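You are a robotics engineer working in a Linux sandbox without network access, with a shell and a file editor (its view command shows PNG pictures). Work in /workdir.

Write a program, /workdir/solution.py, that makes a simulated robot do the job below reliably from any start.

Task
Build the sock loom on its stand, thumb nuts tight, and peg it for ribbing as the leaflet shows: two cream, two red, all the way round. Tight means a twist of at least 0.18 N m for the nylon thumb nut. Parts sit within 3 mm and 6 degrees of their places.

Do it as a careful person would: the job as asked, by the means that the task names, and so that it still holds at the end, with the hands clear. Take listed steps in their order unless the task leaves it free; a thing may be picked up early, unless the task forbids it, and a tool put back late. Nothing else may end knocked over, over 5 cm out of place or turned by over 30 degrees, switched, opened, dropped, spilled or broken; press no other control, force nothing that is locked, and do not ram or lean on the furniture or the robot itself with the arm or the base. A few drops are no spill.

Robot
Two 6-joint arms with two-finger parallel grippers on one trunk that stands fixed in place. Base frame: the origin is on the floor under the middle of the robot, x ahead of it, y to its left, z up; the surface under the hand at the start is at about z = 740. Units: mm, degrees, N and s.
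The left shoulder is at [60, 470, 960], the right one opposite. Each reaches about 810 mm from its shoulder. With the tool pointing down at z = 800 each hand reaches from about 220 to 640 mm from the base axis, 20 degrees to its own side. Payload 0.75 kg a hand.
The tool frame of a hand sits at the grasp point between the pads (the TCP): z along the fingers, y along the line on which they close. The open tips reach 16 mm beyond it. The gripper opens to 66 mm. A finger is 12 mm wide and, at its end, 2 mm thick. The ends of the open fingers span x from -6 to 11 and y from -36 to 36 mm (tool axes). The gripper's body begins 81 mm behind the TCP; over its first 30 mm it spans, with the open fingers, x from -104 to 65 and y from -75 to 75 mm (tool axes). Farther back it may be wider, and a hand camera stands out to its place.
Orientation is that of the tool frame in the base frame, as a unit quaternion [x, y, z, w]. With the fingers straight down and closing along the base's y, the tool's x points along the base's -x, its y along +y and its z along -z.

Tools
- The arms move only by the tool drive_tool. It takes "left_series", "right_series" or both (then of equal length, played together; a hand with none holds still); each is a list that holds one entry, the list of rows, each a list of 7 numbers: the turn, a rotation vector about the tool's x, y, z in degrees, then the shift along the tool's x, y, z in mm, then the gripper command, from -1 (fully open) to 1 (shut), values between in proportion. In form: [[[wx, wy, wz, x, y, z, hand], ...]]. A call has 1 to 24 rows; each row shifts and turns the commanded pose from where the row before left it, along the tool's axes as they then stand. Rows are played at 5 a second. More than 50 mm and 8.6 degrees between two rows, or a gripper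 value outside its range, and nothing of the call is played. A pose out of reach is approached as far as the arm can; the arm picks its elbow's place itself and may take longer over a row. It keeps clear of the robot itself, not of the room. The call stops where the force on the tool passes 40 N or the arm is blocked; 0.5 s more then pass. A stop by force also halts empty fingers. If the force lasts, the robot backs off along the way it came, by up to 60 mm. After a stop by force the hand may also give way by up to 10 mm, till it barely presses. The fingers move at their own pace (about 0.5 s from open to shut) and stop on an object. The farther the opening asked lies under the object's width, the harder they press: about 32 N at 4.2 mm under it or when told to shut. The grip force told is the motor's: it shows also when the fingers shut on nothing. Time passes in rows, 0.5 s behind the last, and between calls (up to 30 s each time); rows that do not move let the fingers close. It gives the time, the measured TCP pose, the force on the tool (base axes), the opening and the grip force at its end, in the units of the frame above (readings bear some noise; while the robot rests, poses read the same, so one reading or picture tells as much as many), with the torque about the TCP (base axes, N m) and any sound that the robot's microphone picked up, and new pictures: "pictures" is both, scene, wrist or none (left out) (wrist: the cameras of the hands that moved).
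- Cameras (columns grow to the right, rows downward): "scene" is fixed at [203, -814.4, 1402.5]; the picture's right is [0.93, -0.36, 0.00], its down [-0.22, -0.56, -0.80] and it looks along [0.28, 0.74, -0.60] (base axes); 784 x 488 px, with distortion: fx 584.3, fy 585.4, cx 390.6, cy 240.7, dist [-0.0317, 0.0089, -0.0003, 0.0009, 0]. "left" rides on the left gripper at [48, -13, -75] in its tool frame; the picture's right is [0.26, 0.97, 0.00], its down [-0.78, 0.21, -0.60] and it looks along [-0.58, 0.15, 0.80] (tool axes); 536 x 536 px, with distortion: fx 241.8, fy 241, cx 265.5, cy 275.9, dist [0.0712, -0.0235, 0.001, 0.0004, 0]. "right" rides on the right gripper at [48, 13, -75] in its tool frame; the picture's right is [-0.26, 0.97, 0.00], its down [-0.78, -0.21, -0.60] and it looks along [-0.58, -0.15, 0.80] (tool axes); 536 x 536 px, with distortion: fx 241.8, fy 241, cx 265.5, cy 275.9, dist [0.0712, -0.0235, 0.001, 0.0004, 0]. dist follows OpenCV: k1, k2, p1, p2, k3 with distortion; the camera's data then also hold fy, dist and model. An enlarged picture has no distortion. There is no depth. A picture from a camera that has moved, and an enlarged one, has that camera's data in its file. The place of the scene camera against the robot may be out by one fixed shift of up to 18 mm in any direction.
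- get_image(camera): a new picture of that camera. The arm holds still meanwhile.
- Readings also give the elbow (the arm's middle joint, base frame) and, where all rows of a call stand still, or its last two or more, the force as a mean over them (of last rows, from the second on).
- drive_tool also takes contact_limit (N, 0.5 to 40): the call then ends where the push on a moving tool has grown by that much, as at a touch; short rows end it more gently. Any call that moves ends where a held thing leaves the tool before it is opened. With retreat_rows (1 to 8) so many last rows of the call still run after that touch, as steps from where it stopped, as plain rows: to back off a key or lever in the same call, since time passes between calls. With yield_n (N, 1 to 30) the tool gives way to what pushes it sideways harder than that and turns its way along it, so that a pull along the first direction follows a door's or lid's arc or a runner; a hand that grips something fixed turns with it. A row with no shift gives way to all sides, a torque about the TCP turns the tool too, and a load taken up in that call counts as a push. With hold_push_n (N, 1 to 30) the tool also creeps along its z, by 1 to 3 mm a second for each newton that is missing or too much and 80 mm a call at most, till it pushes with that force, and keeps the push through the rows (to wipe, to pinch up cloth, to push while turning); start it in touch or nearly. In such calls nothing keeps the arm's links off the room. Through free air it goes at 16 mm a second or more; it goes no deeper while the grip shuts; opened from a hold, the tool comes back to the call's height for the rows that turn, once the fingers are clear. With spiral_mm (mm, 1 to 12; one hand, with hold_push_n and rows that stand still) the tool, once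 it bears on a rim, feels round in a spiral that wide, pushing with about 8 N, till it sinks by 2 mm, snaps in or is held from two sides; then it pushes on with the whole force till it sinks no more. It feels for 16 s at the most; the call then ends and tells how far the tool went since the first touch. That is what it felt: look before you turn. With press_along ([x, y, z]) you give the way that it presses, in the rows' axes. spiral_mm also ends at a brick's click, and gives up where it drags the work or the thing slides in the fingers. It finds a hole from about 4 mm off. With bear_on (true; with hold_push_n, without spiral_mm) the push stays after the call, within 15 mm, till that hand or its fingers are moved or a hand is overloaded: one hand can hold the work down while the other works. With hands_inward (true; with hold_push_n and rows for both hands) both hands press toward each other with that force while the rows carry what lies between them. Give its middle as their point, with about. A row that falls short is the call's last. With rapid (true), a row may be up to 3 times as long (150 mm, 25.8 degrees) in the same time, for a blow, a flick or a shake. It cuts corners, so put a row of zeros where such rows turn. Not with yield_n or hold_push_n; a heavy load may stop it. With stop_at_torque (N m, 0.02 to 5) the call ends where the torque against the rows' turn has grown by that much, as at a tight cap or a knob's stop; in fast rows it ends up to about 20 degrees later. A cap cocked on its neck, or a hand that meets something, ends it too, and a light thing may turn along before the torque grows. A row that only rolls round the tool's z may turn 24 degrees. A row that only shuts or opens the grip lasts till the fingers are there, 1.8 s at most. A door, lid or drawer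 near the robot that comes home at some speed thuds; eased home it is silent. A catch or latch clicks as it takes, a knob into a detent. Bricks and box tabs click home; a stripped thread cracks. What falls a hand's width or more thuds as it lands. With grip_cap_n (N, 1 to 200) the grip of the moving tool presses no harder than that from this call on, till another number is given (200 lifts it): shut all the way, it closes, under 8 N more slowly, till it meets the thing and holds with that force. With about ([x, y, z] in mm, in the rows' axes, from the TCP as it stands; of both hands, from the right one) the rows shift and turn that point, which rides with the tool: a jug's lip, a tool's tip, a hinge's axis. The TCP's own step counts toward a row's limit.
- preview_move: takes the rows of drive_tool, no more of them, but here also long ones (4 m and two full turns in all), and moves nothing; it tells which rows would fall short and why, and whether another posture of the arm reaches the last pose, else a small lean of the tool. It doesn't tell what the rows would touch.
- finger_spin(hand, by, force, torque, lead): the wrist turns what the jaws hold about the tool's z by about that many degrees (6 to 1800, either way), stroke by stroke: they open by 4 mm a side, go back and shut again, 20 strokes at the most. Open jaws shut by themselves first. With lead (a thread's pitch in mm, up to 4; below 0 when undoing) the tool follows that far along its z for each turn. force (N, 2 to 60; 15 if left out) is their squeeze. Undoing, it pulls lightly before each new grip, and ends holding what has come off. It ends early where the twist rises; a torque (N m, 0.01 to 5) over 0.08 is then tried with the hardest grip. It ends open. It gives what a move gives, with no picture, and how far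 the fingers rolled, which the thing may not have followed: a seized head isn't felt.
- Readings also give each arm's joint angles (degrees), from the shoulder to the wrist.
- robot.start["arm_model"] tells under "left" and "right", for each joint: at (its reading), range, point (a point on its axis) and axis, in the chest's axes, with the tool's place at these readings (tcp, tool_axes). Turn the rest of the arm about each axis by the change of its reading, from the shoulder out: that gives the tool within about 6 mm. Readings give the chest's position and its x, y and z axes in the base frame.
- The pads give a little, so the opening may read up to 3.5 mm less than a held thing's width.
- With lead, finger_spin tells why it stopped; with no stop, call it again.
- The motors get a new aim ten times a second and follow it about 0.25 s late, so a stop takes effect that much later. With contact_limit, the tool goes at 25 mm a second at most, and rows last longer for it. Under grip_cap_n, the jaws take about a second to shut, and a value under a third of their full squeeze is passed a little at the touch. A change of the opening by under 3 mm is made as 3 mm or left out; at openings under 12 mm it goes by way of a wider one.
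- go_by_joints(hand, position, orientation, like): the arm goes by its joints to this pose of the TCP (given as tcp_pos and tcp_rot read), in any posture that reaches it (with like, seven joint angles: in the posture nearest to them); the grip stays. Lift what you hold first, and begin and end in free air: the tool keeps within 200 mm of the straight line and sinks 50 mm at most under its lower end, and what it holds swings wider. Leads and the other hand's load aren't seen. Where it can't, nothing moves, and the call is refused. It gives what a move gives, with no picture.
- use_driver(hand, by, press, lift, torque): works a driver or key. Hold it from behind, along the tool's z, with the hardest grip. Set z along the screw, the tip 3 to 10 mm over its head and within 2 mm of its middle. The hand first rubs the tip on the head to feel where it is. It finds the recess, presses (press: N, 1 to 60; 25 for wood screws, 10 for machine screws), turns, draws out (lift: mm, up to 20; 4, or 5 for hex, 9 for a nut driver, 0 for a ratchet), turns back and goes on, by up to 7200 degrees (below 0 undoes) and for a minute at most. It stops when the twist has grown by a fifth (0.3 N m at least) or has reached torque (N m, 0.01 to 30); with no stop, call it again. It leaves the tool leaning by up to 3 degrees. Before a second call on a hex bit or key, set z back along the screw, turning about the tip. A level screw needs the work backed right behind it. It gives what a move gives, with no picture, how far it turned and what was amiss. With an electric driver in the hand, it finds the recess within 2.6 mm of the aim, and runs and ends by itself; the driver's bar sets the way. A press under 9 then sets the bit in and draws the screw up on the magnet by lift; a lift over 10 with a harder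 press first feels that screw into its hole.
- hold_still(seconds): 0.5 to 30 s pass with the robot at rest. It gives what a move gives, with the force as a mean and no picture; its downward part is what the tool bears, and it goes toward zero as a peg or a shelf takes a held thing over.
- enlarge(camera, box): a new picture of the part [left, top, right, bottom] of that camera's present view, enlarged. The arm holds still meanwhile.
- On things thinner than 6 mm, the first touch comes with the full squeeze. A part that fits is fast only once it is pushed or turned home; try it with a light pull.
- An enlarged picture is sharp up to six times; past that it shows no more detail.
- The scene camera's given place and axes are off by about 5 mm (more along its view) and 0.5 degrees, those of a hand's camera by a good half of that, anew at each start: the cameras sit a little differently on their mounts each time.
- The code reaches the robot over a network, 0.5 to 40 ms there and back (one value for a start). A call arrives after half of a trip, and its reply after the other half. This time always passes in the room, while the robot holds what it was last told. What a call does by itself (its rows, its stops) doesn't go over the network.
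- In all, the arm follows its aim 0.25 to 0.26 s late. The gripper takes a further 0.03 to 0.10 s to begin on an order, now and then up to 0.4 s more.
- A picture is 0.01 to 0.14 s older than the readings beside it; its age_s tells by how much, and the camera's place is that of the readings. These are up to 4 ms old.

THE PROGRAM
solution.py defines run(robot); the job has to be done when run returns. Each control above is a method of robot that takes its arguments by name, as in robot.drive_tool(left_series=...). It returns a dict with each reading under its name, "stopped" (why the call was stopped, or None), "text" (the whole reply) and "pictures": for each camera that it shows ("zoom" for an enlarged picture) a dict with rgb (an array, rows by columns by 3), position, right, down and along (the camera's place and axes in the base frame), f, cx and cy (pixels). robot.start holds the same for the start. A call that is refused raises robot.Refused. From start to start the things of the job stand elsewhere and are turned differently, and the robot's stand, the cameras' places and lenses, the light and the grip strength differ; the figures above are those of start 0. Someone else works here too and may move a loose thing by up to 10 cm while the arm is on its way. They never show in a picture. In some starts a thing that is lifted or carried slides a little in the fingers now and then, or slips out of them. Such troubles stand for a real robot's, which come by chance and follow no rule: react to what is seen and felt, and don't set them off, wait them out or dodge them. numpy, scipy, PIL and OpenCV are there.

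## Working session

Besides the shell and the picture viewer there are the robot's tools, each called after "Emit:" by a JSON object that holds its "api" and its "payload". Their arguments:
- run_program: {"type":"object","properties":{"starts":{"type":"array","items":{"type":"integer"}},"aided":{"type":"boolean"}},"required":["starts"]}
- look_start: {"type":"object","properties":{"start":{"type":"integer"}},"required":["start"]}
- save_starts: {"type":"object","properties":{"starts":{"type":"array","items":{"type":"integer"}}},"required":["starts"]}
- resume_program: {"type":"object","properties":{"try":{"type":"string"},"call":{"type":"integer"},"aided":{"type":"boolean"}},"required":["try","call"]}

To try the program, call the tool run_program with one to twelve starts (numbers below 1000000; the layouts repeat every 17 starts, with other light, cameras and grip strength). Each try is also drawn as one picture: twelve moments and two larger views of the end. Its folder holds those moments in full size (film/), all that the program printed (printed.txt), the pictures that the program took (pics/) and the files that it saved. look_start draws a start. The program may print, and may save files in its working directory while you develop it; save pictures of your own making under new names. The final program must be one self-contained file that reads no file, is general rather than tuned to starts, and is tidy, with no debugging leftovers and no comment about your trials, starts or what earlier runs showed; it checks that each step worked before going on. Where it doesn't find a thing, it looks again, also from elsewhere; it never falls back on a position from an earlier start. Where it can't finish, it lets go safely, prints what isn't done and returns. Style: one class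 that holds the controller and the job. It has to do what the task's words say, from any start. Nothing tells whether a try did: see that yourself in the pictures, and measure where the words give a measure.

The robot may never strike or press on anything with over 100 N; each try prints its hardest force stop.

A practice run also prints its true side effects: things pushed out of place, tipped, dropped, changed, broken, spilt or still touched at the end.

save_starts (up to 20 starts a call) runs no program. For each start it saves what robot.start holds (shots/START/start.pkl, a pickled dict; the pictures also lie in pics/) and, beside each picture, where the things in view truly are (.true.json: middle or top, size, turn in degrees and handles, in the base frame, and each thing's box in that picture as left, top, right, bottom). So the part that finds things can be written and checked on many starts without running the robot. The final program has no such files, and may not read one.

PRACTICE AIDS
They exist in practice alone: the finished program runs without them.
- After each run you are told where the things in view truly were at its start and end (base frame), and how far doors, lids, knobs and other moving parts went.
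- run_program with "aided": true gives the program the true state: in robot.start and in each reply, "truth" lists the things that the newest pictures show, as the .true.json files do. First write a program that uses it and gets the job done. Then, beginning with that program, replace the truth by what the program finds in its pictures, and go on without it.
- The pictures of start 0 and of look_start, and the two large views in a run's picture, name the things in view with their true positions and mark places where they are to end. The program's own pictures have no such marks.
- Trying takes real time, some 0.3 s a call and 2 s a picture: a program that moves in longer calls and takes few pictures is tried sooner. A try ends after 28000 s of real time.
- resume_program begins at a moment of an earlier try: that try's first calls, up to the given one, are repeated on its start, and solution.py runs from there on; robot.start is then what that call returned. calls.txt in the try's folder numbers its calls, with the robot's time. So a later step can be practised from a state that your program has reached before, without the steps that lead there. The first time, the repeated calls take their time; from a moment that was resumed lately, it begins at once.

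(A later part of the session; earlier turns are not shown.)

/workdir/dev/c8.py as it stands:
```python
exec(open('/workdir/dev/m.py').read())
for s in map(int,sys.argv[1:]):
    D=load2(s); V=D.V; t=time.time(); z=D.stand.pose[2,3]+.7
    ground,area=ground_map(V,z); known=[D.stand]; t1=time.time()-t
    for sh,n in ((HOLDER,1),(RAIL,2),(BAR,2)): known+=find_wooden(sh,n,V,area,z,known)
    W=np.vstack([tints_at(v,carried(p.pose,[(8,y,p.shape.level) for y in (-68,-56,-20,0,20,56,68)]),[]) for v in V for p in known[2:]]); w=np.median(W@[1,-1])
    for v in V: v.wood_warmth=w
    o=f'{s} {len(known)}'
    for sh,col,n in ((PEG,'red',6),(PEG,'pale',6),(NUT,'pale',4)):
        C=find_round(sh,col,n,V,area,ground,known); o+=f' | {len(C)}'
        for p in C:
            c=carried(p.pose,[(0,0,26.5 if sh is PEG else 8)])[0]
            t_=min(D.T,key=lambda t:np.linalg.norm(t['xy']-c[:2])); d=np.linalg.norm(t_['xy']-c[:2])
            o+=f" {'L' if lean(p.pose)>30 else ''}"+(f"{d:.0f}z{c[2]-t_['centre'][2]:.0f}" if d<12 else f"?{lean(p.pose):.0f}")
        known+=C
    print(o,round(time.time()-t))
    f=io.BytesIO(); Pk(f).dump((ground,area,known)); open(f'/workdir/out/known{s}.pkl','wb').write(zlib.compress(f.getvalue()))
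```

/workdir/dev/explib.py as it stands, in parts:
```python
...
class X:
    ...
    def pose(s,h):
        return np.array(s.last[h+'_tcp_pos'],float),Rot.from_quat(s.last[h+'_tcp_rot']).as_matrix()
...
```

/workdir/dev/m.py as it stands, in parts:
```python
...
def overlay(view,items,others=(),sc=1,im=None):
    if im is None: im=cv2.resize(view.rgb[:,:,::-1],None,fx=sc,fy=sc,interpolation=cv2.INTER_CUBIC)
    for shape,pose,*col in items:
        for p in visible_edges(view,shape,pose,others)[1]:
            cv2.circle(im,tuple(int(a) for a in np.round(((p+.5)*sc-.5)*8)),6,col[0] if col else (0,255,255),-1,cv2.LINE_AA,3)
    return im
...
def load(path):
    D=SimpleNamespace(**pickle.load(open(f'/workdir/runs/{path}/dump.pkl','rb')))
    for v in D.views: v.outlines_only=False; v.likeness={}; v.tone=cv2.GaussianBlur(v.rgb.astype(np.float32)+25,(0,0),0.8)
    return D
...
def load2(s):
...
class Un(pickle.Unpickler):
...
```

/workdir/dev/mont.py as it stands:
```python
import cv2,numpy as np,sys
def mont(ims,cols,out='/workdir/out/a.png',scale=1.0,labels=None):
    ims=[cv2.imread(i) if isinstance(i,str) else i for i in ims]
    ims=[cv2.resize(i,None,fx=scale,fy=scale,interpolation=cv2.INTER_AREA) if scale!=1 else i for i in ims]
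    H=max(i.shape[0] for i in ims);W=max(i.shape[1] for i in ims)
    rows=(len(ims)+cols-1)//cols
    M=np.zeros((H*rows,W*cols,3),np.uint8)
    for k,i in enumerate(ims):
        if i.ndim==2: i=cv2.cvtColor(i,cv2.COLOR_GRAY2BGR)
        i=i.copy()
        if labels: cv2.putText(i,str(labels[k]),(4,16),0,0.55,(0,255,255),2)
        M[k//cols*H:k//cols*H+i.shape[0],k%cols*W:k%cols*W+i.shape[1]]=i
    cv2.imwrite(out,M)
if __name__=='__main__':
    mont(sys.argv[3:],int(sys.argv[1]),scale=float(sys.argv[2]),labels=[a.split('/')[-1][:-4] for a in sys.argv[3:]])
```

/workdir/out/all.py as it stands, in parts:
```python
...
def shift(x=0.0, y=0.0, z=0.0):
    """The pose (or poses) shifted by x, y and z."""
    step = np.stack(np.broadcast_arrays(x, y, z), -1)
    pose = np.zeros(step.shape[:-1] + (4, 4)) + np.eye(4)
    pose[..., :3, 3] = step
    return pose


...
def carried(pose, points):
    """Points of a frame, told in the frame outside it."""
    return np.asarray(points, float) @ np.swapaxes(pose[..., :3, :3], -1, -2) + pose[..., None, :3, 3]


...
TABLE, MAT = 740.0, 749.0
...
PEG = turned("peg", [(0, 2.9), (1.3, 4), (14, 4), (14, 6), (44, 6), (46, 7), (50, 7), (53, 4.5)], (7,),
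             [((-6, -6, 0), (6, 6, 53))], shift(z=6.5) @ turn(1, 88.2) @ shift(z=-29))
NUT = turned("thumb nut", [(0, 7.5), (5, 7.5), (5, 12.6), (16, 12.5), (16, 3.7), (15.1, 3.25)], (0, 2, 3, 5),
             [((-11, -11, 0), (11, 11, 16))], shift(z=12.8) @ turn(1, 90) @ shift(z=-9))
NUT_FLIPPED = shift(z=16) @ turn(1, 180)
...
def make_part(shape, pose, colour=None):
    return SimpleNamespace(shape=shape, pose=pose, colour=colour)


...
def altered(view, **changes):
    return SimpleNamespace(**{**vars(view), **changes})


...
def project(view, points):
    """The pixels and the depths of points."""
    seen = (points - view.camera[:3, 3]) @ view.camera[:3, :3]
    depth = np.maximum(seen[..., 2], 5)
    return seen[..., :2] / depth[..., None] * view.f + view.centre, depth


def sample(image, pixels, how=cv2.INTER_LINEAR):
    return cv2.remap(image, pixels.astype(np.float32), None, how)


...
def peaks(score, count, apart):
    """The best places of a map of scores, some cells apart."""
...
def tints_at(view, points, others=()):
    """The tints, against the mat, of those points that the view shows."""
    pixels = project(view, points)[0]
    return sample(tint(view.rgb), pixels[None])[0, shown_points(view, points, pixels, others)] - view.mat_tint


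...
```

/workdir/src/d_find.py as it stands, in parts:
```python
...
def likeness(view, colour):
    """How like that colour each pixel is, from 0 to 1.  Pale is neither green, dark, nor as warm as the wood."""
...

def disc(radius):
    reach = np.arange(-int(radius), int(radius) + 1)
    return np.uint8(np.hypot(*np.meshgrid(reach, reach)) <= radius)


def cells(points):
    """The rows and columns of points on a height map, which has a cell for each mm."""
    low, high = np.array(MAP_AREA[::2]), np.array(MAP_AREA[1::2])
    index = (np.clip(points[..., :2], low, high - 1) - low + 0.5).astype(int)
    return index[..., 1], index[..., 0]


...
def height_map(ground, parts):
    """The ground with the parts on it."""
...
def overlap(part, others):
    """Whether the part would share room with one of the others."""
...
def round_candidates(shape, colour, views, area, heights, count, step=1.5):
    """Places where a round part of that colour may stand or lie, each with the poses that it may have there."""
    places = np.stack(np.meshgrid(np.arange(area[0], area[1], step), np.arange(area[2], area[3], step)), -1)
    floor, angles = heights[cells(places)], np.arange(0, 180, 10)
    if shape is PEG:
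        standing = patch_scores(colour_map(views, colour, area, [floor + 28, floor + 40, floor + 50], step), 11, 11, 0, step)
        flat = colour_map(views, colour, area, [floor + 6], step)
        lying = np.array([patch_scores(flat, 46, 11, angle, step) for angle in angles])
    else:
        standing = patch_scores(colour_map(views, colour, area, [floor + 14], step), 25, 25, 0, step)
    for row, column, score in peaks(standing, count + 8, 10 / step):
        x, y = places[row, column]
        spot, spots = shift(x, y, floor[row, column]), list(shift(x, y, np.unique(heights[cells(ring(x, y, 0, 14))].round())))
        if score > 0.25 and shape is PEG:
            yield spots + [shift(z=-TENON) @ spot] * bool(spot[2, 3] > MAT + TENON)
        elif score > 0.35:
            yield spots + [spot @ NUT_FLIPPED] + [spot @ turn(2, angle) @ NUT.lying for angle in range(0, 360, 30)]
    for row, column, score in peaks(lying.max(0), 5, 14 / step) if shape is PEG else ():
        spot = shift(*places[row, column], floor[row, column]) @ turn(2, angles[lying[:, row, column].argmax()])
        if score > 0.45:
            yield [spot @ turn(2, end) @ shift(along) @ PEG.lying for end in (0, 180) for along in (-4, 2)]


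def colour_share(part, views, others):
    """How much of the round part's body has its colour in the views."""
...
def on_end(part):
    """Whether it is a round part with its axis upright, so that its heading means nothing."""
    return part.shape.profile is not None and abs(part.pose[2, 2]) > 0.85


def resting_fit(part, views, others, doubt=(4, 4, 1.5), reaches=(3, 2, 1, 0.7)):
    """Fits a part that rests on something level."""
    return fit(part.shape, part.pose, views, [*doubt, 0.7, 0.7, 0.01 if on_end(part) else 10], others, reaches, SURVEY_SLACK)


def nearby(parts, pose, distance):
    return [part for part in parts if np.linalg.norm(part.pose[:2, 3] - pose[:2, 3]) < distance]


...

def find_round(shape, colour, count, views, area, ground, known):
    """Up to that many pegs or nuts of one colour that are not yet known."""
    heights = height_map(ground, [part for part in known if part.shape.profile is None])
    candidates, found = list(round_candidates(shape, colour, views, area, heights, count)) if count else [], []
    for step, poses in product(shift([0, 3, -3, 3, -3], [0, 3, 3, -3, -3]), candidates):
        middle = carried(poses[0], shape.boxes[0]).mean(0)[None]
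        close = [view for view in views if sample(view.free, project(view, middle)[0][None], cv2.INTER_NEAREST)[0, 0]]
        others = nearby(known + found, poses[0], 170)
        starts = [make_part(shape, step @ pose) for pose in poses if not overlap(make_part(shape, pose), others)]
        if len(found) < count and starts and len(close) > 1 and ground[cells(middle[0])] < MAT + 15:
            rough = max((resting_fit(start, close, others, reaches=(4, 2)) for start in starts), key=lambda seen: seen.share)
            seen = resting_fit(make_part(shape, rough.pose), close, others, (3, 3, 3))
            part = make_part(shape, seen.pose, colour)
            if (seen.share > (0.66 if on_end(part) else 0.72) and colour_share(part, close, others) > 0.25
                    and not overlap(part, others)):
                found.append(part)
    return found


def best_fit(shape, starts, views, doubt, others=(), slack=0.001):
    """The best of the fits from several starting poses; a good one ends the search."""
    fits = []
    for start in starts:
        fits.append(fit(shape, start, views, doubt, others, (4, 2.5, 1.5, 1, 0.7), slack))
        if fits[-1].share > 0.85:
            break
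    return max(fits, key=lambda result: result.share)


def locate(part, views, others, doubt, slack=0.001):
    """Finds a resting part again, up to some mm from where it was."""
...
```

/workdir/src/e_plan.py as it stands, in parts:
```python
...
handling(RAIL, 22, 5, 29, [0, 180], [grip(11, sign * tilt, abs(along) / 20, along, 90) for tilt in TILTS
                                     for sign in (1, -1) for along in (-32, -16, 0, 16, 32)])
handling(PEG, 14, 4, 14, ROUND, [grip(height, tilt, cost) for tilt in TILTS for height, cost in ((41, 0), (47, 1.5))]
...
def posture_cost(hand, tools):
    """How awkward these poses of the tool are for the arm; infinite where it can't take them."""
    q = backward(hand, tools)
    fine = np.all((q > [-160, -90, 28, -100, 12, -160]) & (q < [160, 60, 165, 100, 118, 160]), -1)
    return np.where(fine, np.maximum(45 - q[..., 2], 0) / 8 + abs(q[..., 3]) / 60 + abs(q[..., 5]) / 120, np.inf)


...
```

View /workdir/out/a.png

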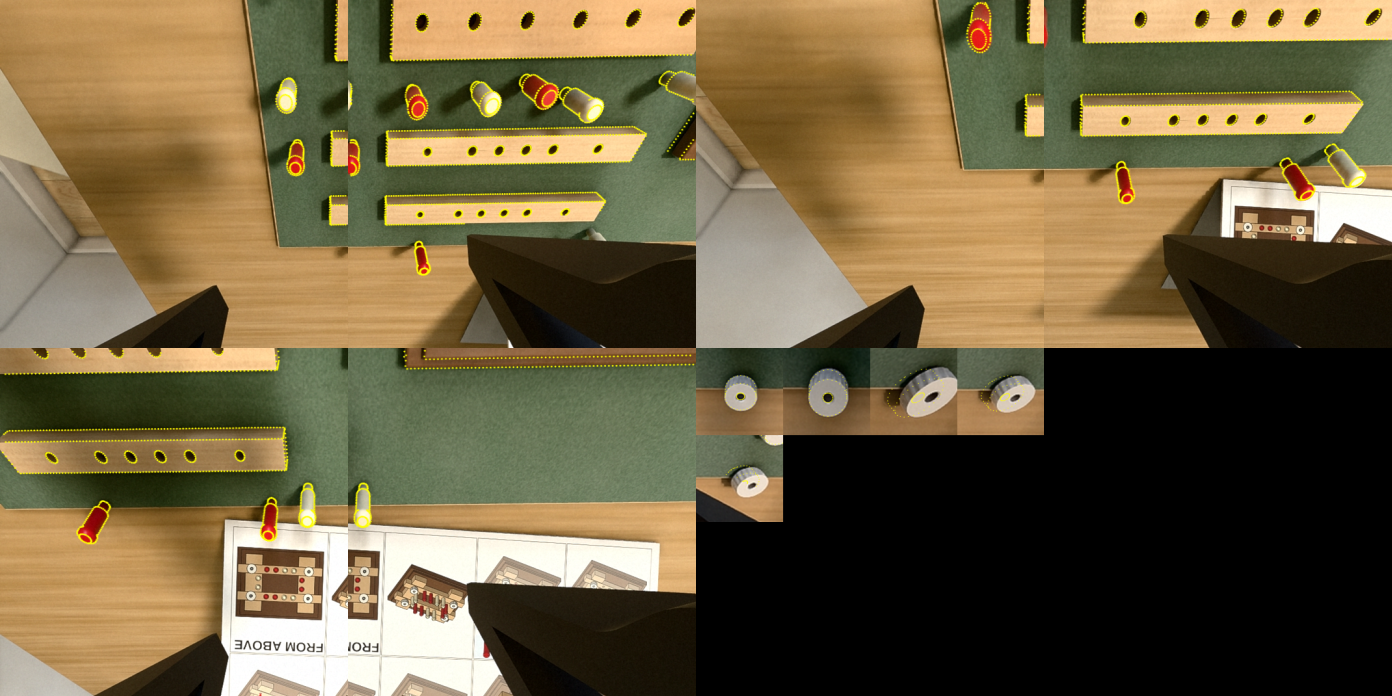

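```bash
cd /workdir; python3 - <<'E'
s=open('src/d_find.py').read()
a=s.index('def find_round'); b=s.index('def best_fit')
s=s[:a]+'''def find_round(shape, colour, count, views, area, ground, known):
    """Up to that many pegs or nuts of one colour that are not yet known."""
    heights, found = height_map(ground, [part for part in known if part.shape.profile is None]), []
    for poses in round_candidates(shape, colour, views, area, heights, count) if count else ():
        middle = carried(poses[0], shape.boxes[0]).mean(0)[None]
        close = [view for view in views if sample(view.free, project(view, middle)[0][None], cv2.INTER_NEAREST)[0, 0]]
        close = sorted(close, key=lambda view: np.linalg.norm(view.camera[:3, 3] - middle))[:8]
        others = nearby(known + found, poses[0], 170)
        poses, fits = [pose for pose in poses if not overlap(make_part(shape, pose), others)], []
        if not poses or len(close) < 2 or ground[cells(middle[0])] > MAT + 15:
            continue
        for step in shift([0, 3, -3, 3, -3], [0, 3, 3, -3, -3]):
            rough = [resting_fit(make_part(shape, step @ pose), close, others, reaches=(4, 2)) for pose in poses]
            fits.append(resting_fit(make_part(shape, best_of(rough).pose), close, others, (3, 3, 3)))
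            if fits[-1].share > (0.8 if shape is PEG else 0.88):
                break
        seen = best_of(fits)
        part = make_part(shape, seen.pose, colour)
        if seen.share > (0.67 if on_end(part) else 0.73) and colour_share(part, close, others) > 0.25 and not overlap(part, others):
            found.append(part)
        if len(found) == count:
            break
    return found


def best_of(fits):
    return max(fits, key=lambda seen: seen.share)


'''+s[b:]
s=s.replace("    return max(fits, key=lambda result: result.share)\n","    return best_of(fits)\n")
open('src/d_find.py','w').write(s)
s=open('src/e_plan.py').read()
s=s.replace("for along in (-32, -16, 0, 16, 32)])","for along in range(-64, 65, 16)])")
s=s.replace("""    fine = np.all((q > [-160, -90, 28, -100, 12, -160]) & (q < [160, 60, 165, 100, 118, 160]), -1)
    return np.where(fine, np.maximum(45 - q[..., 2], 0) / 8 + abs(q[..., 3]) / 60 + abs(q[..., 5]) / 120, np.inf)""",
"""    fine = np.all((q > [-160, -90, 26, -100, 12, -160]) & (q < [160, 64, 165, 100, 118, 160]), -1)
    stretch = np.maximum(45 - q[..., 2], 0) / 8 + np.maximum(q[..., 1] - 58, 0) / 2
    return np.where(fine, stretch + abs(q[..., 3]) / 60 + abs(q[..., 5]) / 120, np.inf)""")
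open('src/e_plan.py','w').write(s)
E
cat > dev/f8.py <<'E'
exec(open('/workdir/dev/m.py').read())
ims=[];L=[]
for s in (0,1,2,3,4,5,7,8,9,10,11,16):
    D=load2(s); v=D.V[16+8]; ims.append(v.rgb[200:,200:,::-1]); L.append(s)
mont(ims,4,labels=L,out='/workdir/out/b.png')
E
export OMP_NUM_THREADS=1 OPENBLAS_NUM_THREADS=1; python3 dev/f8.py; ( (python3 dev/c8.py 0 1 2 3 4 5; python3 dev/d4.py 0 1 2 3 4 5) > out/s1.txt 2>&1 &  (python3 dev/c8.py 7 8 9 10 11 16; python3 dev/d4.py 7 8 9 10 11 16) > out/s2.txt 2>&1; wait); cat out/s1.txt out/s2.txt | cut -c1-420
```

```text
0 6 | 6 0z1 1z1 0z2 0z2 0z2 0z2 | 6 0z2 0z2 0z2 0z2 1z3 0z2 | 4 ?0 ?0 ?1 ?1 22
1 6 | 6 1z-1 1z-0 1z-0 0z1 0z0 0z0 | 5 1z-1 0z0 0z1 0z1 0z1 | 4 ?0 ?1 ?1 ?1 22
2 6 | 6 0z1 0z1 0z1 1z1 0z2 0z2 | 6 0z2 0z2 1z2 1z2 0z1 1z2 | 4 ?0 ?1 ?1 ?1 21
3 6 | 6 0z-0 0z1 1z1 0z1 0z1 1z1 | 6 0z1 1z2 1z1 1z1 0z1 1z1 | 4 ?0 L?178 ?1 ?1 24
4 6 | 6 1z0 0z2 1z0 0z1 1z0 0z1 | 6 1z1 0z-0 0z-0 0z1 0z1 L0z0 | 4 ?0 ?1 ?1 ?1 21
5 6 | 6 1z1 1z1 0z1 1z0 0z1 1z1 | 6 0z1 0z1 0z1 0z1 0z1 L0z0 | 4 ?0 ?1 ?1 ?0 20
0: | l10/15 l24/0>M r10/0 | r16/30 r15/15 | l10/15 l17/0>M r9/15 l9/1 l18/45 Tl2:130 Tr1:150 Tl0:280 Tr0:280 | r11/30 r16/30 r9/15 r9/0 r9/15 r11/15 | r11/31 r10/15 r12/30 r12/30 r9/15 r9/0 10
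1: | l9/0 l10/15 | r19/45 r16/30 | l8/1 l11/15 l8/0 l9/15 Tl0:280 Tr2:120 Tl0:280 Tr0:280 | l11/30 r22/0>H l12/30 r9/15 r9/15 r12/30 !!no peg is to be seen [] | r11/30 r12/30 r18/45 r21/45 r10/15 r11/15 12
2: | l10/0 l23/30>M r10/15 | r23/1>M l14/30 r13/15 | l9/16 l19/0>M r11/30 l8/1 l12/31 Tl2:140 Tr2:110 Tl0:280 Tr0:280 | r14/30 r39/45>L l18/43 r9/15 r9/15 r10/30 r15/30 | r12/30 r12/30 r15/45 r21/45 r10/15 r11/15 14
3: | l9/0 l15/30 | r13/30 r11/1 | l8/0 l13/31 l8/1 !!no thumb nut can be brought to its seat [(array([668., 424., 758.]), 178)] Tl0:280 Tr0:280 Tl0:280 Tr0:280 | r10/30 l14/30 r9/15 r9/0 r9/15 r12/15 | r11/14 r9/15 r12/30 r12/30 r9/15 r9/0 8
4: | l9/0 l10/15 | r20/0>M l9/0 r20/15>M l9/0 | l8/0 l11/30 l8/1 l9/15 Tl0:280 Tr2:130 Tl0:280 Tr0:280 | r13/30 r22/0>H l12/30 r9/15 r9/15 r11/30 r33/2>L l18/43 | r11/30 r14/30 r17/45 r21/45 r10/15 r11/15 15
5: | l9/0 l15/30 | r13/30 r10/15 | l8/0 l14/30 l8/1 l11/15 Tl0:280 Tr0:280 Tl0:280 Tr0:280 | r12/30 l15/30 r9/15 r9/0 r9/15 r46/30>L l18/43 | r11/15 r9/15 r12/30 r12/30 r9/15 r9/0 11
7 6 | 6 0z1 0z1 0z1 1z1 1z2 1z2 | 6 1z1 0z2 0z1 0z1 0z1 1z1 | 4 ?0 ?1 ?1 ?1 26
8 6 | 6 0z1 0z0 0z1 0z2 0z1 0z1 | 6 0z1 0z1 0z1 0z0 L1z-3 L0z1 | 4 ?0 ?1 ?1 ?1 23
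9 6 | 6 0z-0 1z-0 0z0 0z1 0z0 0z-0 | 6 0z0 0z-0 0z0 0z1 0z1 0z1 | 4 ?0 ?1 ?1 ?0 21
10 6 | 6 0z1 1z2 1z2 1z2 1z2 1z2 | 5 0z1 1z1 1z2 1z1 1z2 | 4 ?1 ?1 L?89 ?1 24
11 6 | 6 1z-2 0z2 0z2 1z1 1z1 L0z0 | 6 0z2 0z2 0z2 0z2 0z2 L1z1 | 4 ?1 ?0 ?0 ?0 26
16 6 | 6 1z0 0z1 0z-0 0z0 0z1 L0z-1 | 6 0z1 0z-0 0z1 0z1 0z1 0z1 | 4 ?0 ?1 ?1 ?0 23
7: | l9/0 l10/15 | r17/30 r14/15 | l8/1 l10/15 l8/0 l9/15 Tl0:280 Tr2:130 Tl0:280 Tr0:280 | r14/30 r21/0>H l11/30 r9/15 r9/15 r12/30 r15/30 | r11/30 r12/30 l14/30 r21/45 r10/15 r11/15 13
8: | l9/0 l9/1 | r18/1>M l9/0 r25/30>M l9/0 | l8/0 l9/15 l8/1 l8/1 Tl0:280 Tl1:170 Tl0:280 Tl0:280 | l9/15 r20/0>H l10/15 r10/30 r11/30 r30/1>L r15/43 !!no peg can be brought to its seat [(array([ 386., -329.,  742.]), 88)] | r16/44 r16/30 l15/45 r20/0>H l10/15 r12/30 r14/30 14
9: | l9/0 l21/30>M r9/0 | r9/1 r9/1 | l8/0 l16/44 l8/0 l13/29 Tl0:280 Tr0:280 Tl0:280 Tr0:280 | r9/15 r10/15 r8/0 r8/0 r8/0 r8/0 | r8/0 r9/15 r10/15 r9/15 r8/0 r9/1 9
10: | l9/0 l16/30 | r13/30 r10/15 | l8/1 l15/31 l8/1 l35/31>L r19/46 Tl0:280 Tr0:280 Tl0:280 Tr0:280 | r10/30 r14/30 r9/15 r8/0 r9/15 !!no peg is to be seen [] | r10/15 r9/15 r12/30 r12/30 r9/15 r9/0 9
11: | l9/0 l20/0>M r10/0 | r10/15 r9/1 | l9/15 l16/0>M r8/0 l8/1 l13/30 Tl0:280 Tr0:280 Tl0:280 Tr0:280 | r9/15 r12/15 r8/0 r8/0 r8/0 r32/1>L l18/43 | r9/15 r9/15 r11/15 r10/15 r8/1 r35/2>L r20/43 16
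16: | l10/0 l18/0>M r10/15 | r9/1 r21/15>M r8/0 | l9/15 l16/0>M r8/0 l8/1 l18/44 Tr1:160 Tr0:280 Tr0:280 Tr0:280 | r8/0 r8/0 r8/0 r8/0 r8/0 r8/0 | r8/0 r8/0 r9/0 r9/1 r8/1 r35/2>L l21/43 15
```

View /workdir/out/b.png

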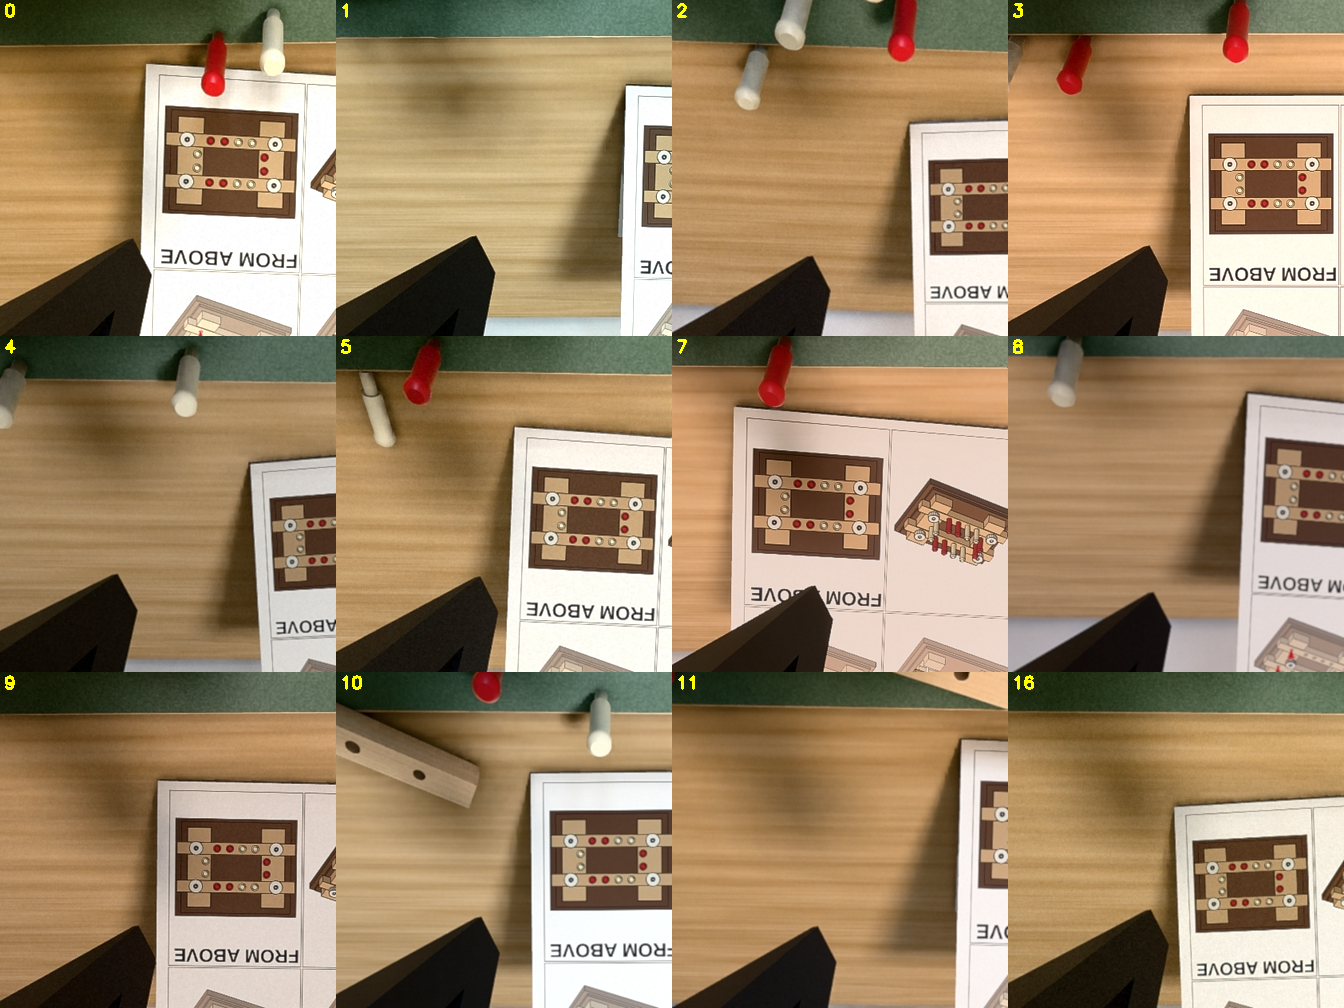

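```bash
cd /workdir; cat > dev/f9.py <<'E'
exec(open('/workdir/dev/m.py').read())
ims=[]
for s,sh,xy in ((3,NUT,(668,424)),(10,PEG,(614,-130)),(1,PEG,None)):
    D=load2(s); V=D.V
    ground,area,known=Un(io.BytesIO(zlib.decompress(open(f'out/known{s}.pkl','rb').read()))).load()
    w=np.median(np.vstack([tints_at(v,carried(p.pose,[(8,y,p.shape.level) for y in (-68,-56,-20,0,20,56,68)]),[]) for v in V for p in known[2:6]])@[1,-1])
    for v in V: v.wood_warmth=w
    if xy is None: xy=[t['xy'] for t in D.T if t['name']=='knit peg' and not nearby(known,shift(*t['xy']),8)][0]
    known=[p for p in known if np.linalg.norm(p.pose[:2,3]-xy)>8]
    heights=height_map(ground,[p for p in known if p.shape.profile is None])
    for i,poses in enumerate(round_candidates(sh,'pale',V,area,heights,6)):
        if np.linalg.norm(poses[0][:2,3]-xy)<15:
            middle=carried(poses[0], sh.boxes[0]).mean(0)[None]
            close = [view for view in V if sample(view.free, project(view, middle)[0][None], cv2.INTER_NEAREST)[0, 0]]
            close = sorted(close, key=lambda view: np.linalg.norm(view.camera[:3, 3] - middle))[:8]
            others=nearby(known,poses[0],170); print(s,i,xy,len(close),[p[:3,3] for p in poses[:3]])
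            for step in shift([0, 3, -3, 3, -3], [0, 3, 3, -3, -3]):
                r=[resting_fit(make_part(sh, step @ pose), close, others, reaches=(4, 2)) for pose in poses[:3]]
                f=[resting_fit(make_part(sh, x.pose), close, others, (3,3,3)) for x in r]
                print('   ',[f'{a.share:.2f} {b.share:.2f} {b.pose[:3,3]} {colour_share(make_part(sh,b.pose,"pale"),close,others):.2f}' for a,b in zip(r,f)])
            for v in close[:6]:
                px=project(v,middle[0])[0].astype(int).clip(60,475)
                ims.append(overlay(v,[(sh,f[0].pose)],sc=2)[2*px[1]-110:2*px[1]+110,2*px[0]-110:2*px[0]+110])
mont(ims,6)
E
python3 dev/f9.py
```

```text
3 1 (668, 424) 8 [array([665., 423., 740.]), array([665. , 423. , 755.8]), array([656. , 423. , 752.6])]
    ['0.78 0.79 [668.07 424.17 737.69] 1.00', '0.50 0.53 [667.65 424.14 753.17] 0.90', '0.53 0.53 [657.61 423.62 748.72] 0.97']
    ['0.63 0.68 [667.92 423.97 742.53] 1.00', '0.82 0.82 [667.63 424.   758.44] 0.98', '0.52 0.53 [658.3  424.5  756.18] 0.93']
    ['0.40 0.44 [663.26 425.23 738.73] 0.99', '0.34 0.43 [661.62 424.7  755.16] 0.53', '0.56 0.56 [652.22 424.64 753.66] 1.00']
    ['0.56 0.59 [665.41 420.86 741.63] 1.00', '0.45 0.46 [666.62 419.27 757.91] 0.78', '0.47 0.45 [658.18 420.19 753.1 ] 0.90']
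    ['0.50 0.48 [664.01 420.91 738.45] 1.00', '0.41 0.41 [661.99 420.65 755.18] 0.53', '0.50 0.51 [654.81 420.94 751.68] 0.97']
3 4 (668, 424) 8 [array([674. , 424.5, 740. ]), array([674. , 424.5, 755.8]), array([665. , 424.5, 752.6])]
    ['0.45 0.45 [676.64 424.12 739.17] 0.70', '0.41 0.42 [673.84 424.   756.66] 0.93', '0.48 0.51 [667.37 424.17 751.8 ] 0.50']
    ['0.43 0.44 [673.97 426.3  742.25] 0.72', '0.36 0.36 [678.77 428.58 754.86] 0.98', '0.42 0.45 [670.07 429.19 751.73] 0.44']
    ['0.44 0.51 [671.83 428.68 737.31] 0.99', '0.62 0.61 [671.9  428.54 753.34] 0.89', '0.34 0.50 [657.58 424.83 757.56] 0.91']
    ['0.45 0.44 [677.06 423.09 738.77] 0.70', '0.38 0.40 [680.08 423.21 753.98] 0.88', '0.43 0.47 [669.51 422.76 751.4 ] 0.42']
    ['0.63 0.64 [671.69 424.   737.63] 1.00', '0.62 0.68 [671.98 424.04 752.84] 0.92', '0.51 0.52 [663.58 423.05 749.65] 0.99']
3 13 (668, 424) 8 [array([656. , 421.5, 740. ]), array([656. , 421.5, 755.8]), array([647. , 421.5, 752.6])]
    ['0.48 0.49 [657.56 421.49 738.51] 0.76', '0.34 0.36 [658.34 422.47 753.32] 0.35', '0.41 0.50 [648.55 422.66 752.71] 0.98']
    ['0.39 0.40 [659.04 424.63 740.62] 0.94', '0.44 0.48 [661.39 424.54 753.86] 0.46', '0.51 0.52 [651.15 424.31 753.83] 1.00']
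    ['0.38 0.41 [653.34 423.16 741.81] 0.65', '0.33 0.34 [653.72 423.91 756.12] 0.28', '0.33 0.33 [644.31 424.04 751.41] 0.92']
    ['0.41 0.48 [659.82 418.66 737.56] 0.70', '0.37 0.46 [661.63 420.67 754.18] 0.46', '0.47 0.48 [649.44 418.08 754.25] 0.86']
    ['0.33 0.37 [652.34 419.49 740.21] 0.47', '0.40 0.39 [653.24 417.97 754.79] 0.19', '0.27 0.32 [643.78 417.86 752.71] 0.80']
10 4 (614, -130) 8 [array([ 611. , -128.5,  739. ]), array([ 611. , -128.5,  748. ])]
    ['0.35 0.37 [ 612.75 -130.01  738.9 ] 0.95', '0.44 0.41 [ 612.8  -129.96  748.22] 0.98']
    ['0.26 0.33 [ 615.12 -125.94  740.99] 0.96', '0.38 0.40 [ 615.07 -126.9   748.57] 0.97']
    ['0.37 0.34 [ 608.05 -126.12  738.22] 0.66', '0.27 0.30 [ 607.34 -124.72  747.35] 0.88']
    ['0.44 0.45 [ 613.78 -129.74  739.81] 0.91', '0.74 0.78 [ 613.59 -129.79  749.89] 0.96']
    ['0.40 0.43 [ 609.67 -131.49  736.47] 0.70', '0.36 0.40 [ 610.51 -130.58  745.84] 1.00']
10 8 (614, -130) 7 [array([ 600.5, -128.5,  748. ])]
    ['0.42 0.48 [ 601.38 -128.89  747.72] 0.66']
    ['0.35 0.35 [ 603.47 -125.66  747.12] 0.70']
    ['0.33 0.39 [ 597.12 -126.24  749.33] 0.60']
    ['0.33 0.43 [ 603.94 -131.62  744.91] 0.64']
    ['0.40 0.48 [ 598.94 -132.5   747.69] 0.53']
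10 9 (614, -130) 8 [array([ 620., -130.,  739.]), array([ 620., -130.,  748.])]
    ['0.67 0.66 [ 618.32 -130.45  740.71] 0.85', '0.47 0.49 [ 618.11 -130.19  747.81] 0.89']
    ['0.36 0.49 [ 622.21 -129.12  740.92] 0.79', '0.35 0.37 [ 623.4  -128.87  747.45] 0.69']
    ['0.30 0.31 [ 616.98 -127.56  741.38] 0.89', '0.45 0.75 [ 614.61 -129.45  749.28] 0.92']
    ['0.58 0.65 [ 619.59 -130.41  739.38] 0.81', '0.37 0.42 [ 620.64 -131.49  747.6 ] 0.76']
    ['0.35 0.48 [ 617.88 -130.59  740.44] 0.88', '0.66 0.72 [ 615.66 -130.05  746.62] 0.89']
10 16 (614, -130) 8 [array([ 603.51, -131.5 ,  744.7 ]), array([ 609.51, -131.5 ,  744.7 ]), array([ 669.49, -131.5 ,  744.7 ])]
    ['0.49 0.49 [ 602.84 -130.18  746.98] 0.77', '0.48 0.46 [ 609.92 -129.99  745.92] 0.72', '0.48 0.48 [ 669.33 -131.44  745.22] 0.76']
    ['0.42 0.47 [ 608.51 -130.04  746.03] 0.74', '0.43 0.48 [ 614.33 -129.5   744.37] 0.69', '0.39 0.46 [ 673.86 -130.92  743.01] 0.76']
    ['0.47 0.48 [ 600.45 -129.08  747.11] 0.75', '0.42 0.47 [ 608.51 -130.04  746.03] 0.74', '0.44 0.47 [ 666.37 -131.26  747.19] 0.74']
    ['0.34 0.38 [ 605.15 -134.14  744.25] 0.75', '0.39 0.39 [ 613.8  -133.86  744.75] 0.69', '0.38 0.40 [ 670.9  -132.49  744.4 ] 0.73']
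    ['0.34 0.42 [ 601.26 -132.65  747.31] 0.76', '0.34 0.38 [ 605.15 -134.14  744.25] 0.75', '0.35 0.39 [ 668.62 -133.34  744.78] 0.71']
```

```bash
cd /workdir; python3 - <<'E'
s=open('src/d_find.py').read()
s=s.replace("[floor + 28, floor + 40, floor + 50]","[floor + 36, floor + 46, floor + 52]")
s=s.replace("peaks(standing, count + 8, 10 / step)","peaks(standing * (floor < MAT + 55), count + 14, 10 / step)")
s=s.replace('''def disc(radius):''','''def in_colour(view, colour):
    """The view reduced to what has that colour and what has not."""
    return altered(view, tone=np.dstack([1 + 0.5 * cv2.GaussianBlur(likeness(view, colour), (0, 0), 1.2)] * 3))


def disc(radius):''')
s=s.replace('''        for step in shift([0, 3, -3, 3, -3], [0, 3, 3, -3, -3]):
            rough = [resting_fit(make_part(shape, step @ pose), close, others, reaches=(4, 2)) for pose in poses]
''','''        plain = [in_colour(view, colour) for view in close]
        poses = [resting_fit(make_part(shape, pose), plain, others, (4, 4, 0.1), (7, 5, 3)).pose for pose in poses]
        for step in shift([0, 2, -2, 2, -2], [0, 2, 2, -2, -2]):
            rough = [resting_fit(make_part(shape, step @ pose), close, others, reaches=(2.5, 1.5)) for pose in poses]
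''')
s=s.replace("            found.append(part)\n        if len(found) == count","            found.append(part); part.marks=seen.share,len(fits)\n        if len(found) == count")
open('src/d_find.py','w').write(s)
s=open('dev/c8.py').read()
s=s.replace('''o+=f" {'L' if''','''o+=f" {p.marks[0]*100:.0f},{p.marks[1]}:{'L' if''')
open('dev/c8.py','w').write(s)
E
export OMP_NUM_THREADS=1 OPENBLAS_NUM_THREADS=1; ( (python3 dev/c8.py 0 1 2 3 4 5) > out/s1.txt 2>&1 &  (python3 dev/c8.py 7 8 9 10 11 16) > out/s2.txt 2>&1; wait); cat out/s1.txt out/s2.txt | cut -c1-420
```

```text
0 6 | 6 80,5:0z1 77,5:1z1 84,1:0z2 85,1:0z2 81,1:0z2 88,1:0z2 | 5 82,1:0z2 86,1:0z2 86,1:0z2 90,1:0z3 83,1:0z2 | 4 89,1:?0 94,1:?1 93,1:?1 92,1:?1 29
1 6 | 6 84,1:1z-1 86,1:1z-1 82,1:1z-0 82,1:0z1 89,1:0z0 87,1:0z0 | 6 80,1:1z-1 84,1:0z0 82,1:0z1 81,1:0z1 80,1:0z1 79,5:0z1 | 4 89,1:?1 95,1:?1 97,1:?0 95,1:?1 25
2 6 | 6 82,1:0z1 79,5:0z1 75,5:0z1 83,1:1z1 78,5:0z2 82,1:0z2 | 6 79,5:0z2 87,1:0z2 84,1:1z2 82,1:0z1 85,1:1z2 87,1:1z2 | 4 97,1:?0 98,1:?0 98,1:?0 97,1:?1 23
3 6 | 6 82,1:0z-0 84,1:0z1 85,1:1z1 82,1:0z1 87,1:0z1 86,1:1z0 | 6 77,5:0z1 81,1:1z1 85,1:0z2 78,5:1z3 83,1:1z1 85,1:1z1 | 4 86,5:?0 83,5:L?179 91,1:?0 93,1:?0 27
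4 6 | 6 80,1:1z0 80,3:1z0 84,1:0z1 75,5:1z0 82,1:0z1 84,1:0z1 | 6 82,1:1z1 78,5:0z-0 79,5:0z1 82,1:0z-0 85,1:0z1 94,1:L0z0 | 4 95,1:?0 97,1:?1 98,1:?0 99,1:?0 30
5 6 | 6 83,1:1z1 82,1:1z1 82,1:0z1 88,1:1z0 80,1:0z1 85,1:0z1 | 6 84,1:0z1 78,5:0z1 83,1:0z1 85,1:0z1 84,1:0z1 79,5:L0z0 | 4 96,1:?1 98,1:?1 95,1:?0 97,1:?1 27
7 6 | 6 83,1:0z1 78,5:1z2 82,1:0z1 71,5:0z1 73,5:1z1 72,5:0z1 | 6 76,5:0z2 79,5:0z1 81,1:0z1 80,4:1z1 77,5:0z1 78,5:0z1 | 4 85,5:?0 94,1:?1 94,1:?1 98,1:?1 28
8 6 | 5 73,5:0z1 69,5:1z0 69,5:1z1 75,5:0z2 75,5:0z1 | 6 80,1:0z1 78,5:0z1 81,1:0z1 81,1:0z1 96,1:L1z-3 89,1:L0z1 | 4 87,5:?1 92,1:?0 96,1:?1 96,1:?0 39
9 6 | 6 87,1:0z-1 87,1:1z-1 83,1:0z0 82,3:0z1 84,1:0z0 84,1:0z-0 | 6 84,1:0z0 78,5:0z0 79,5:0z-0 84,1:0z1 81,1:0z1 82,1:0z1 | 4 94,1:?1 97,1:?1 98,1:?1 98,1:?1 22
10 6 | 6 80,5:0z1 78,5:1z2 77,5:1z2 73,5:1z2 76,5:1z2 79,5:1z2 | 6 78,5:0z1 81,1:1z2 70,5:1z1 81,1:1z2 78,5:1z1 76,5:1z3 | 4 98,1:?1 99,1:?1 91,1:L?89 98,1:?1 29
11 6 | 6 71,5:1z-2 78,5:1z1 77,5:0z2 73,5:1z1 80,5:1z1 82,1:L0z0 | 6 83,1:0z2 82,1:0z2 84,1:0z2 85,1:0z2 78,5:0z2 90,1:L1z1 | 4 98,1:?0 98,1:?0 97,1:?0 99,2:?1 41
16 6 | 6 79,5:1z0 80,5:0z1 72,5:1z-0 85,1:0z0 76,5:0z1 80,5:L0z-1 | 6 82,1:0z1 80,5:0z1 84,1:0z1 83,1:0z-0 80,5:0z1 84,1:0z1 | 4 97,1:?1 98,1:?1 98,1:?1 98,1:?1 29
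```

```bash
cd /workdir; python3 - <<'E'
s=open('src/d_find.py').read()
s=s.replace("yield spots + [spot @ NUT_FLIPPED] + [","yield spots + [")
open('src/d_find.py','w').write(s)
E
cat > dev/f9.py <<'E'
exec(open('/workdir/dev/m.py').read())
ims=[]
for s,sh,col in ((0,PEG,'pale'),(8,PEG,'red')):
    D=load2(s); V=D.V
    ground,area,known=Un(io.BytesIO(zlib.decompress(open(f'out/known{s}.pkl','rb').read()))).load()
    w=np.median(np.vstack([tints_at(v,carried(p.pose,[(8,y,p.shape.level) for y in (-68,-56,-20,0,20,56,68)]),[]) for v in V for p in known[2:6]])@[1,-1])
    for v in V: v.wood_warmth=w
    t=[t for t in D.T if 'peg' in t['name'] and 'holder' not in t['name'] and t['centre'][2]>760 and not nearby(known,shift(*t['xy']),8)][0]; xy=t['xy']; print(t['centre'])
    heights=height_map(ground,[p for p in known if p.shape.profile is None])
    for i,poses in enumerate(round_candidates(sh,col,V,area,heights,6)):
        if np.linalg.norm(poses[0][:2,3]-xy)<15:
            middle=carried(poses[0], sh.boxes[0]).mean(0)[None]
            close = [view for view in V if sample(view.free, project(view, middle)[0][None], cv2.INTER_NEAREST)[0, 0]]
            close = sorted(close, key=lambda view: np.linalg.norm(view.camera[:3, 3] - middle))[:8]
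            others=nearby(known,poses[0],170); print(s,i,xy,len(close),[p[:3,3] for p in poses[:3]])
            plain=[in_colour(v,col) for v in close]
            poses = [resting_fit(make_part(sh, pose), plain, others, (4, 4, 0.1), (7, 5, 3)).pose for pose in poses]; print([p[:3,3] for p in poses[:3]])
            for step in shift([0, 2, -2, 2, -2], [0, 2, 2, -2, -2]):
                r=[resting_fit(make_part(sh, step @ pose), close, others, reaches=(2.5, 1.5)) for pose in poses[:3]]
                f=[resting_fit(make_part(sh, x.pose), close, others, (3,3,3)) for x in r]
                print('   ',[f'{a.share:.2f} {b.share:.2f} {b.pose[:3,3]} {colour_share(make_part(sh,b.pose,col),close,others):.2f}' for a,b in zip(r,f)])
    middle=np.r_[xy,t['centre'][2]]
    close = [view for view in V if sample(view.free, project(view, middle)[0][None,None], cv2.INTER_NEAREST)[0, 0]]
    close = sorted(close, key=lambda view: np.linalg.norm(view.camera[:3, 3] - middle))
    for v in close[:6]:
        px=project(v,middle)[0].astype(int).clip(60,475)
        ims.append(overlay(v,[(sh,shift(*middle)@shift(z=-26))],sc=2)[2*px[1]-110:2*px[1]+110,2*px[0]-110:2*px[0]+110])
mont(ims,6)
E
python3 dev/f9.py
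```

```text
[660.0, -176.0, 775.0]
[396.0, -137.0, 781.0]
8 5 [ 392.98 -135.14] 3 [array([ 387.6, -128.8,  770. ]), array([ 387.6 , -128.8 ,  756.25])]
[array([ 388.  , -130.46,  770.  ]), array([ 388.23, -129.23,  756.27])]
    ['0.40 0.42 [ 388.86 -130.62  769.88] 0.82', '0.34 0.29 [ 388.29 -128.83  755.53] 0.70']
    ['0.34 0.37 [ 389.71 -129.52  770.72] 0.81', '0.27 0.27 [ 390.21 -128.11  756.92] 0.81']
    ['0.22 0.32 [ 387.39 -127.75  773.54] 0.67', '0.35 0.38 [ 387.37 -126.99  754.04] 0.50']
    ['0.37 0.40 [ 389.47 -132.64  767.45] 0.85', '0.30 0.28 [ 388.72 -130.48  756.63] 0.84']
    ['0.29 0.31 [ 387.   -131.87  770.32] 0.64', '0.37 0.33 [ 386.63 -129.97  755.58] 0.57']
```

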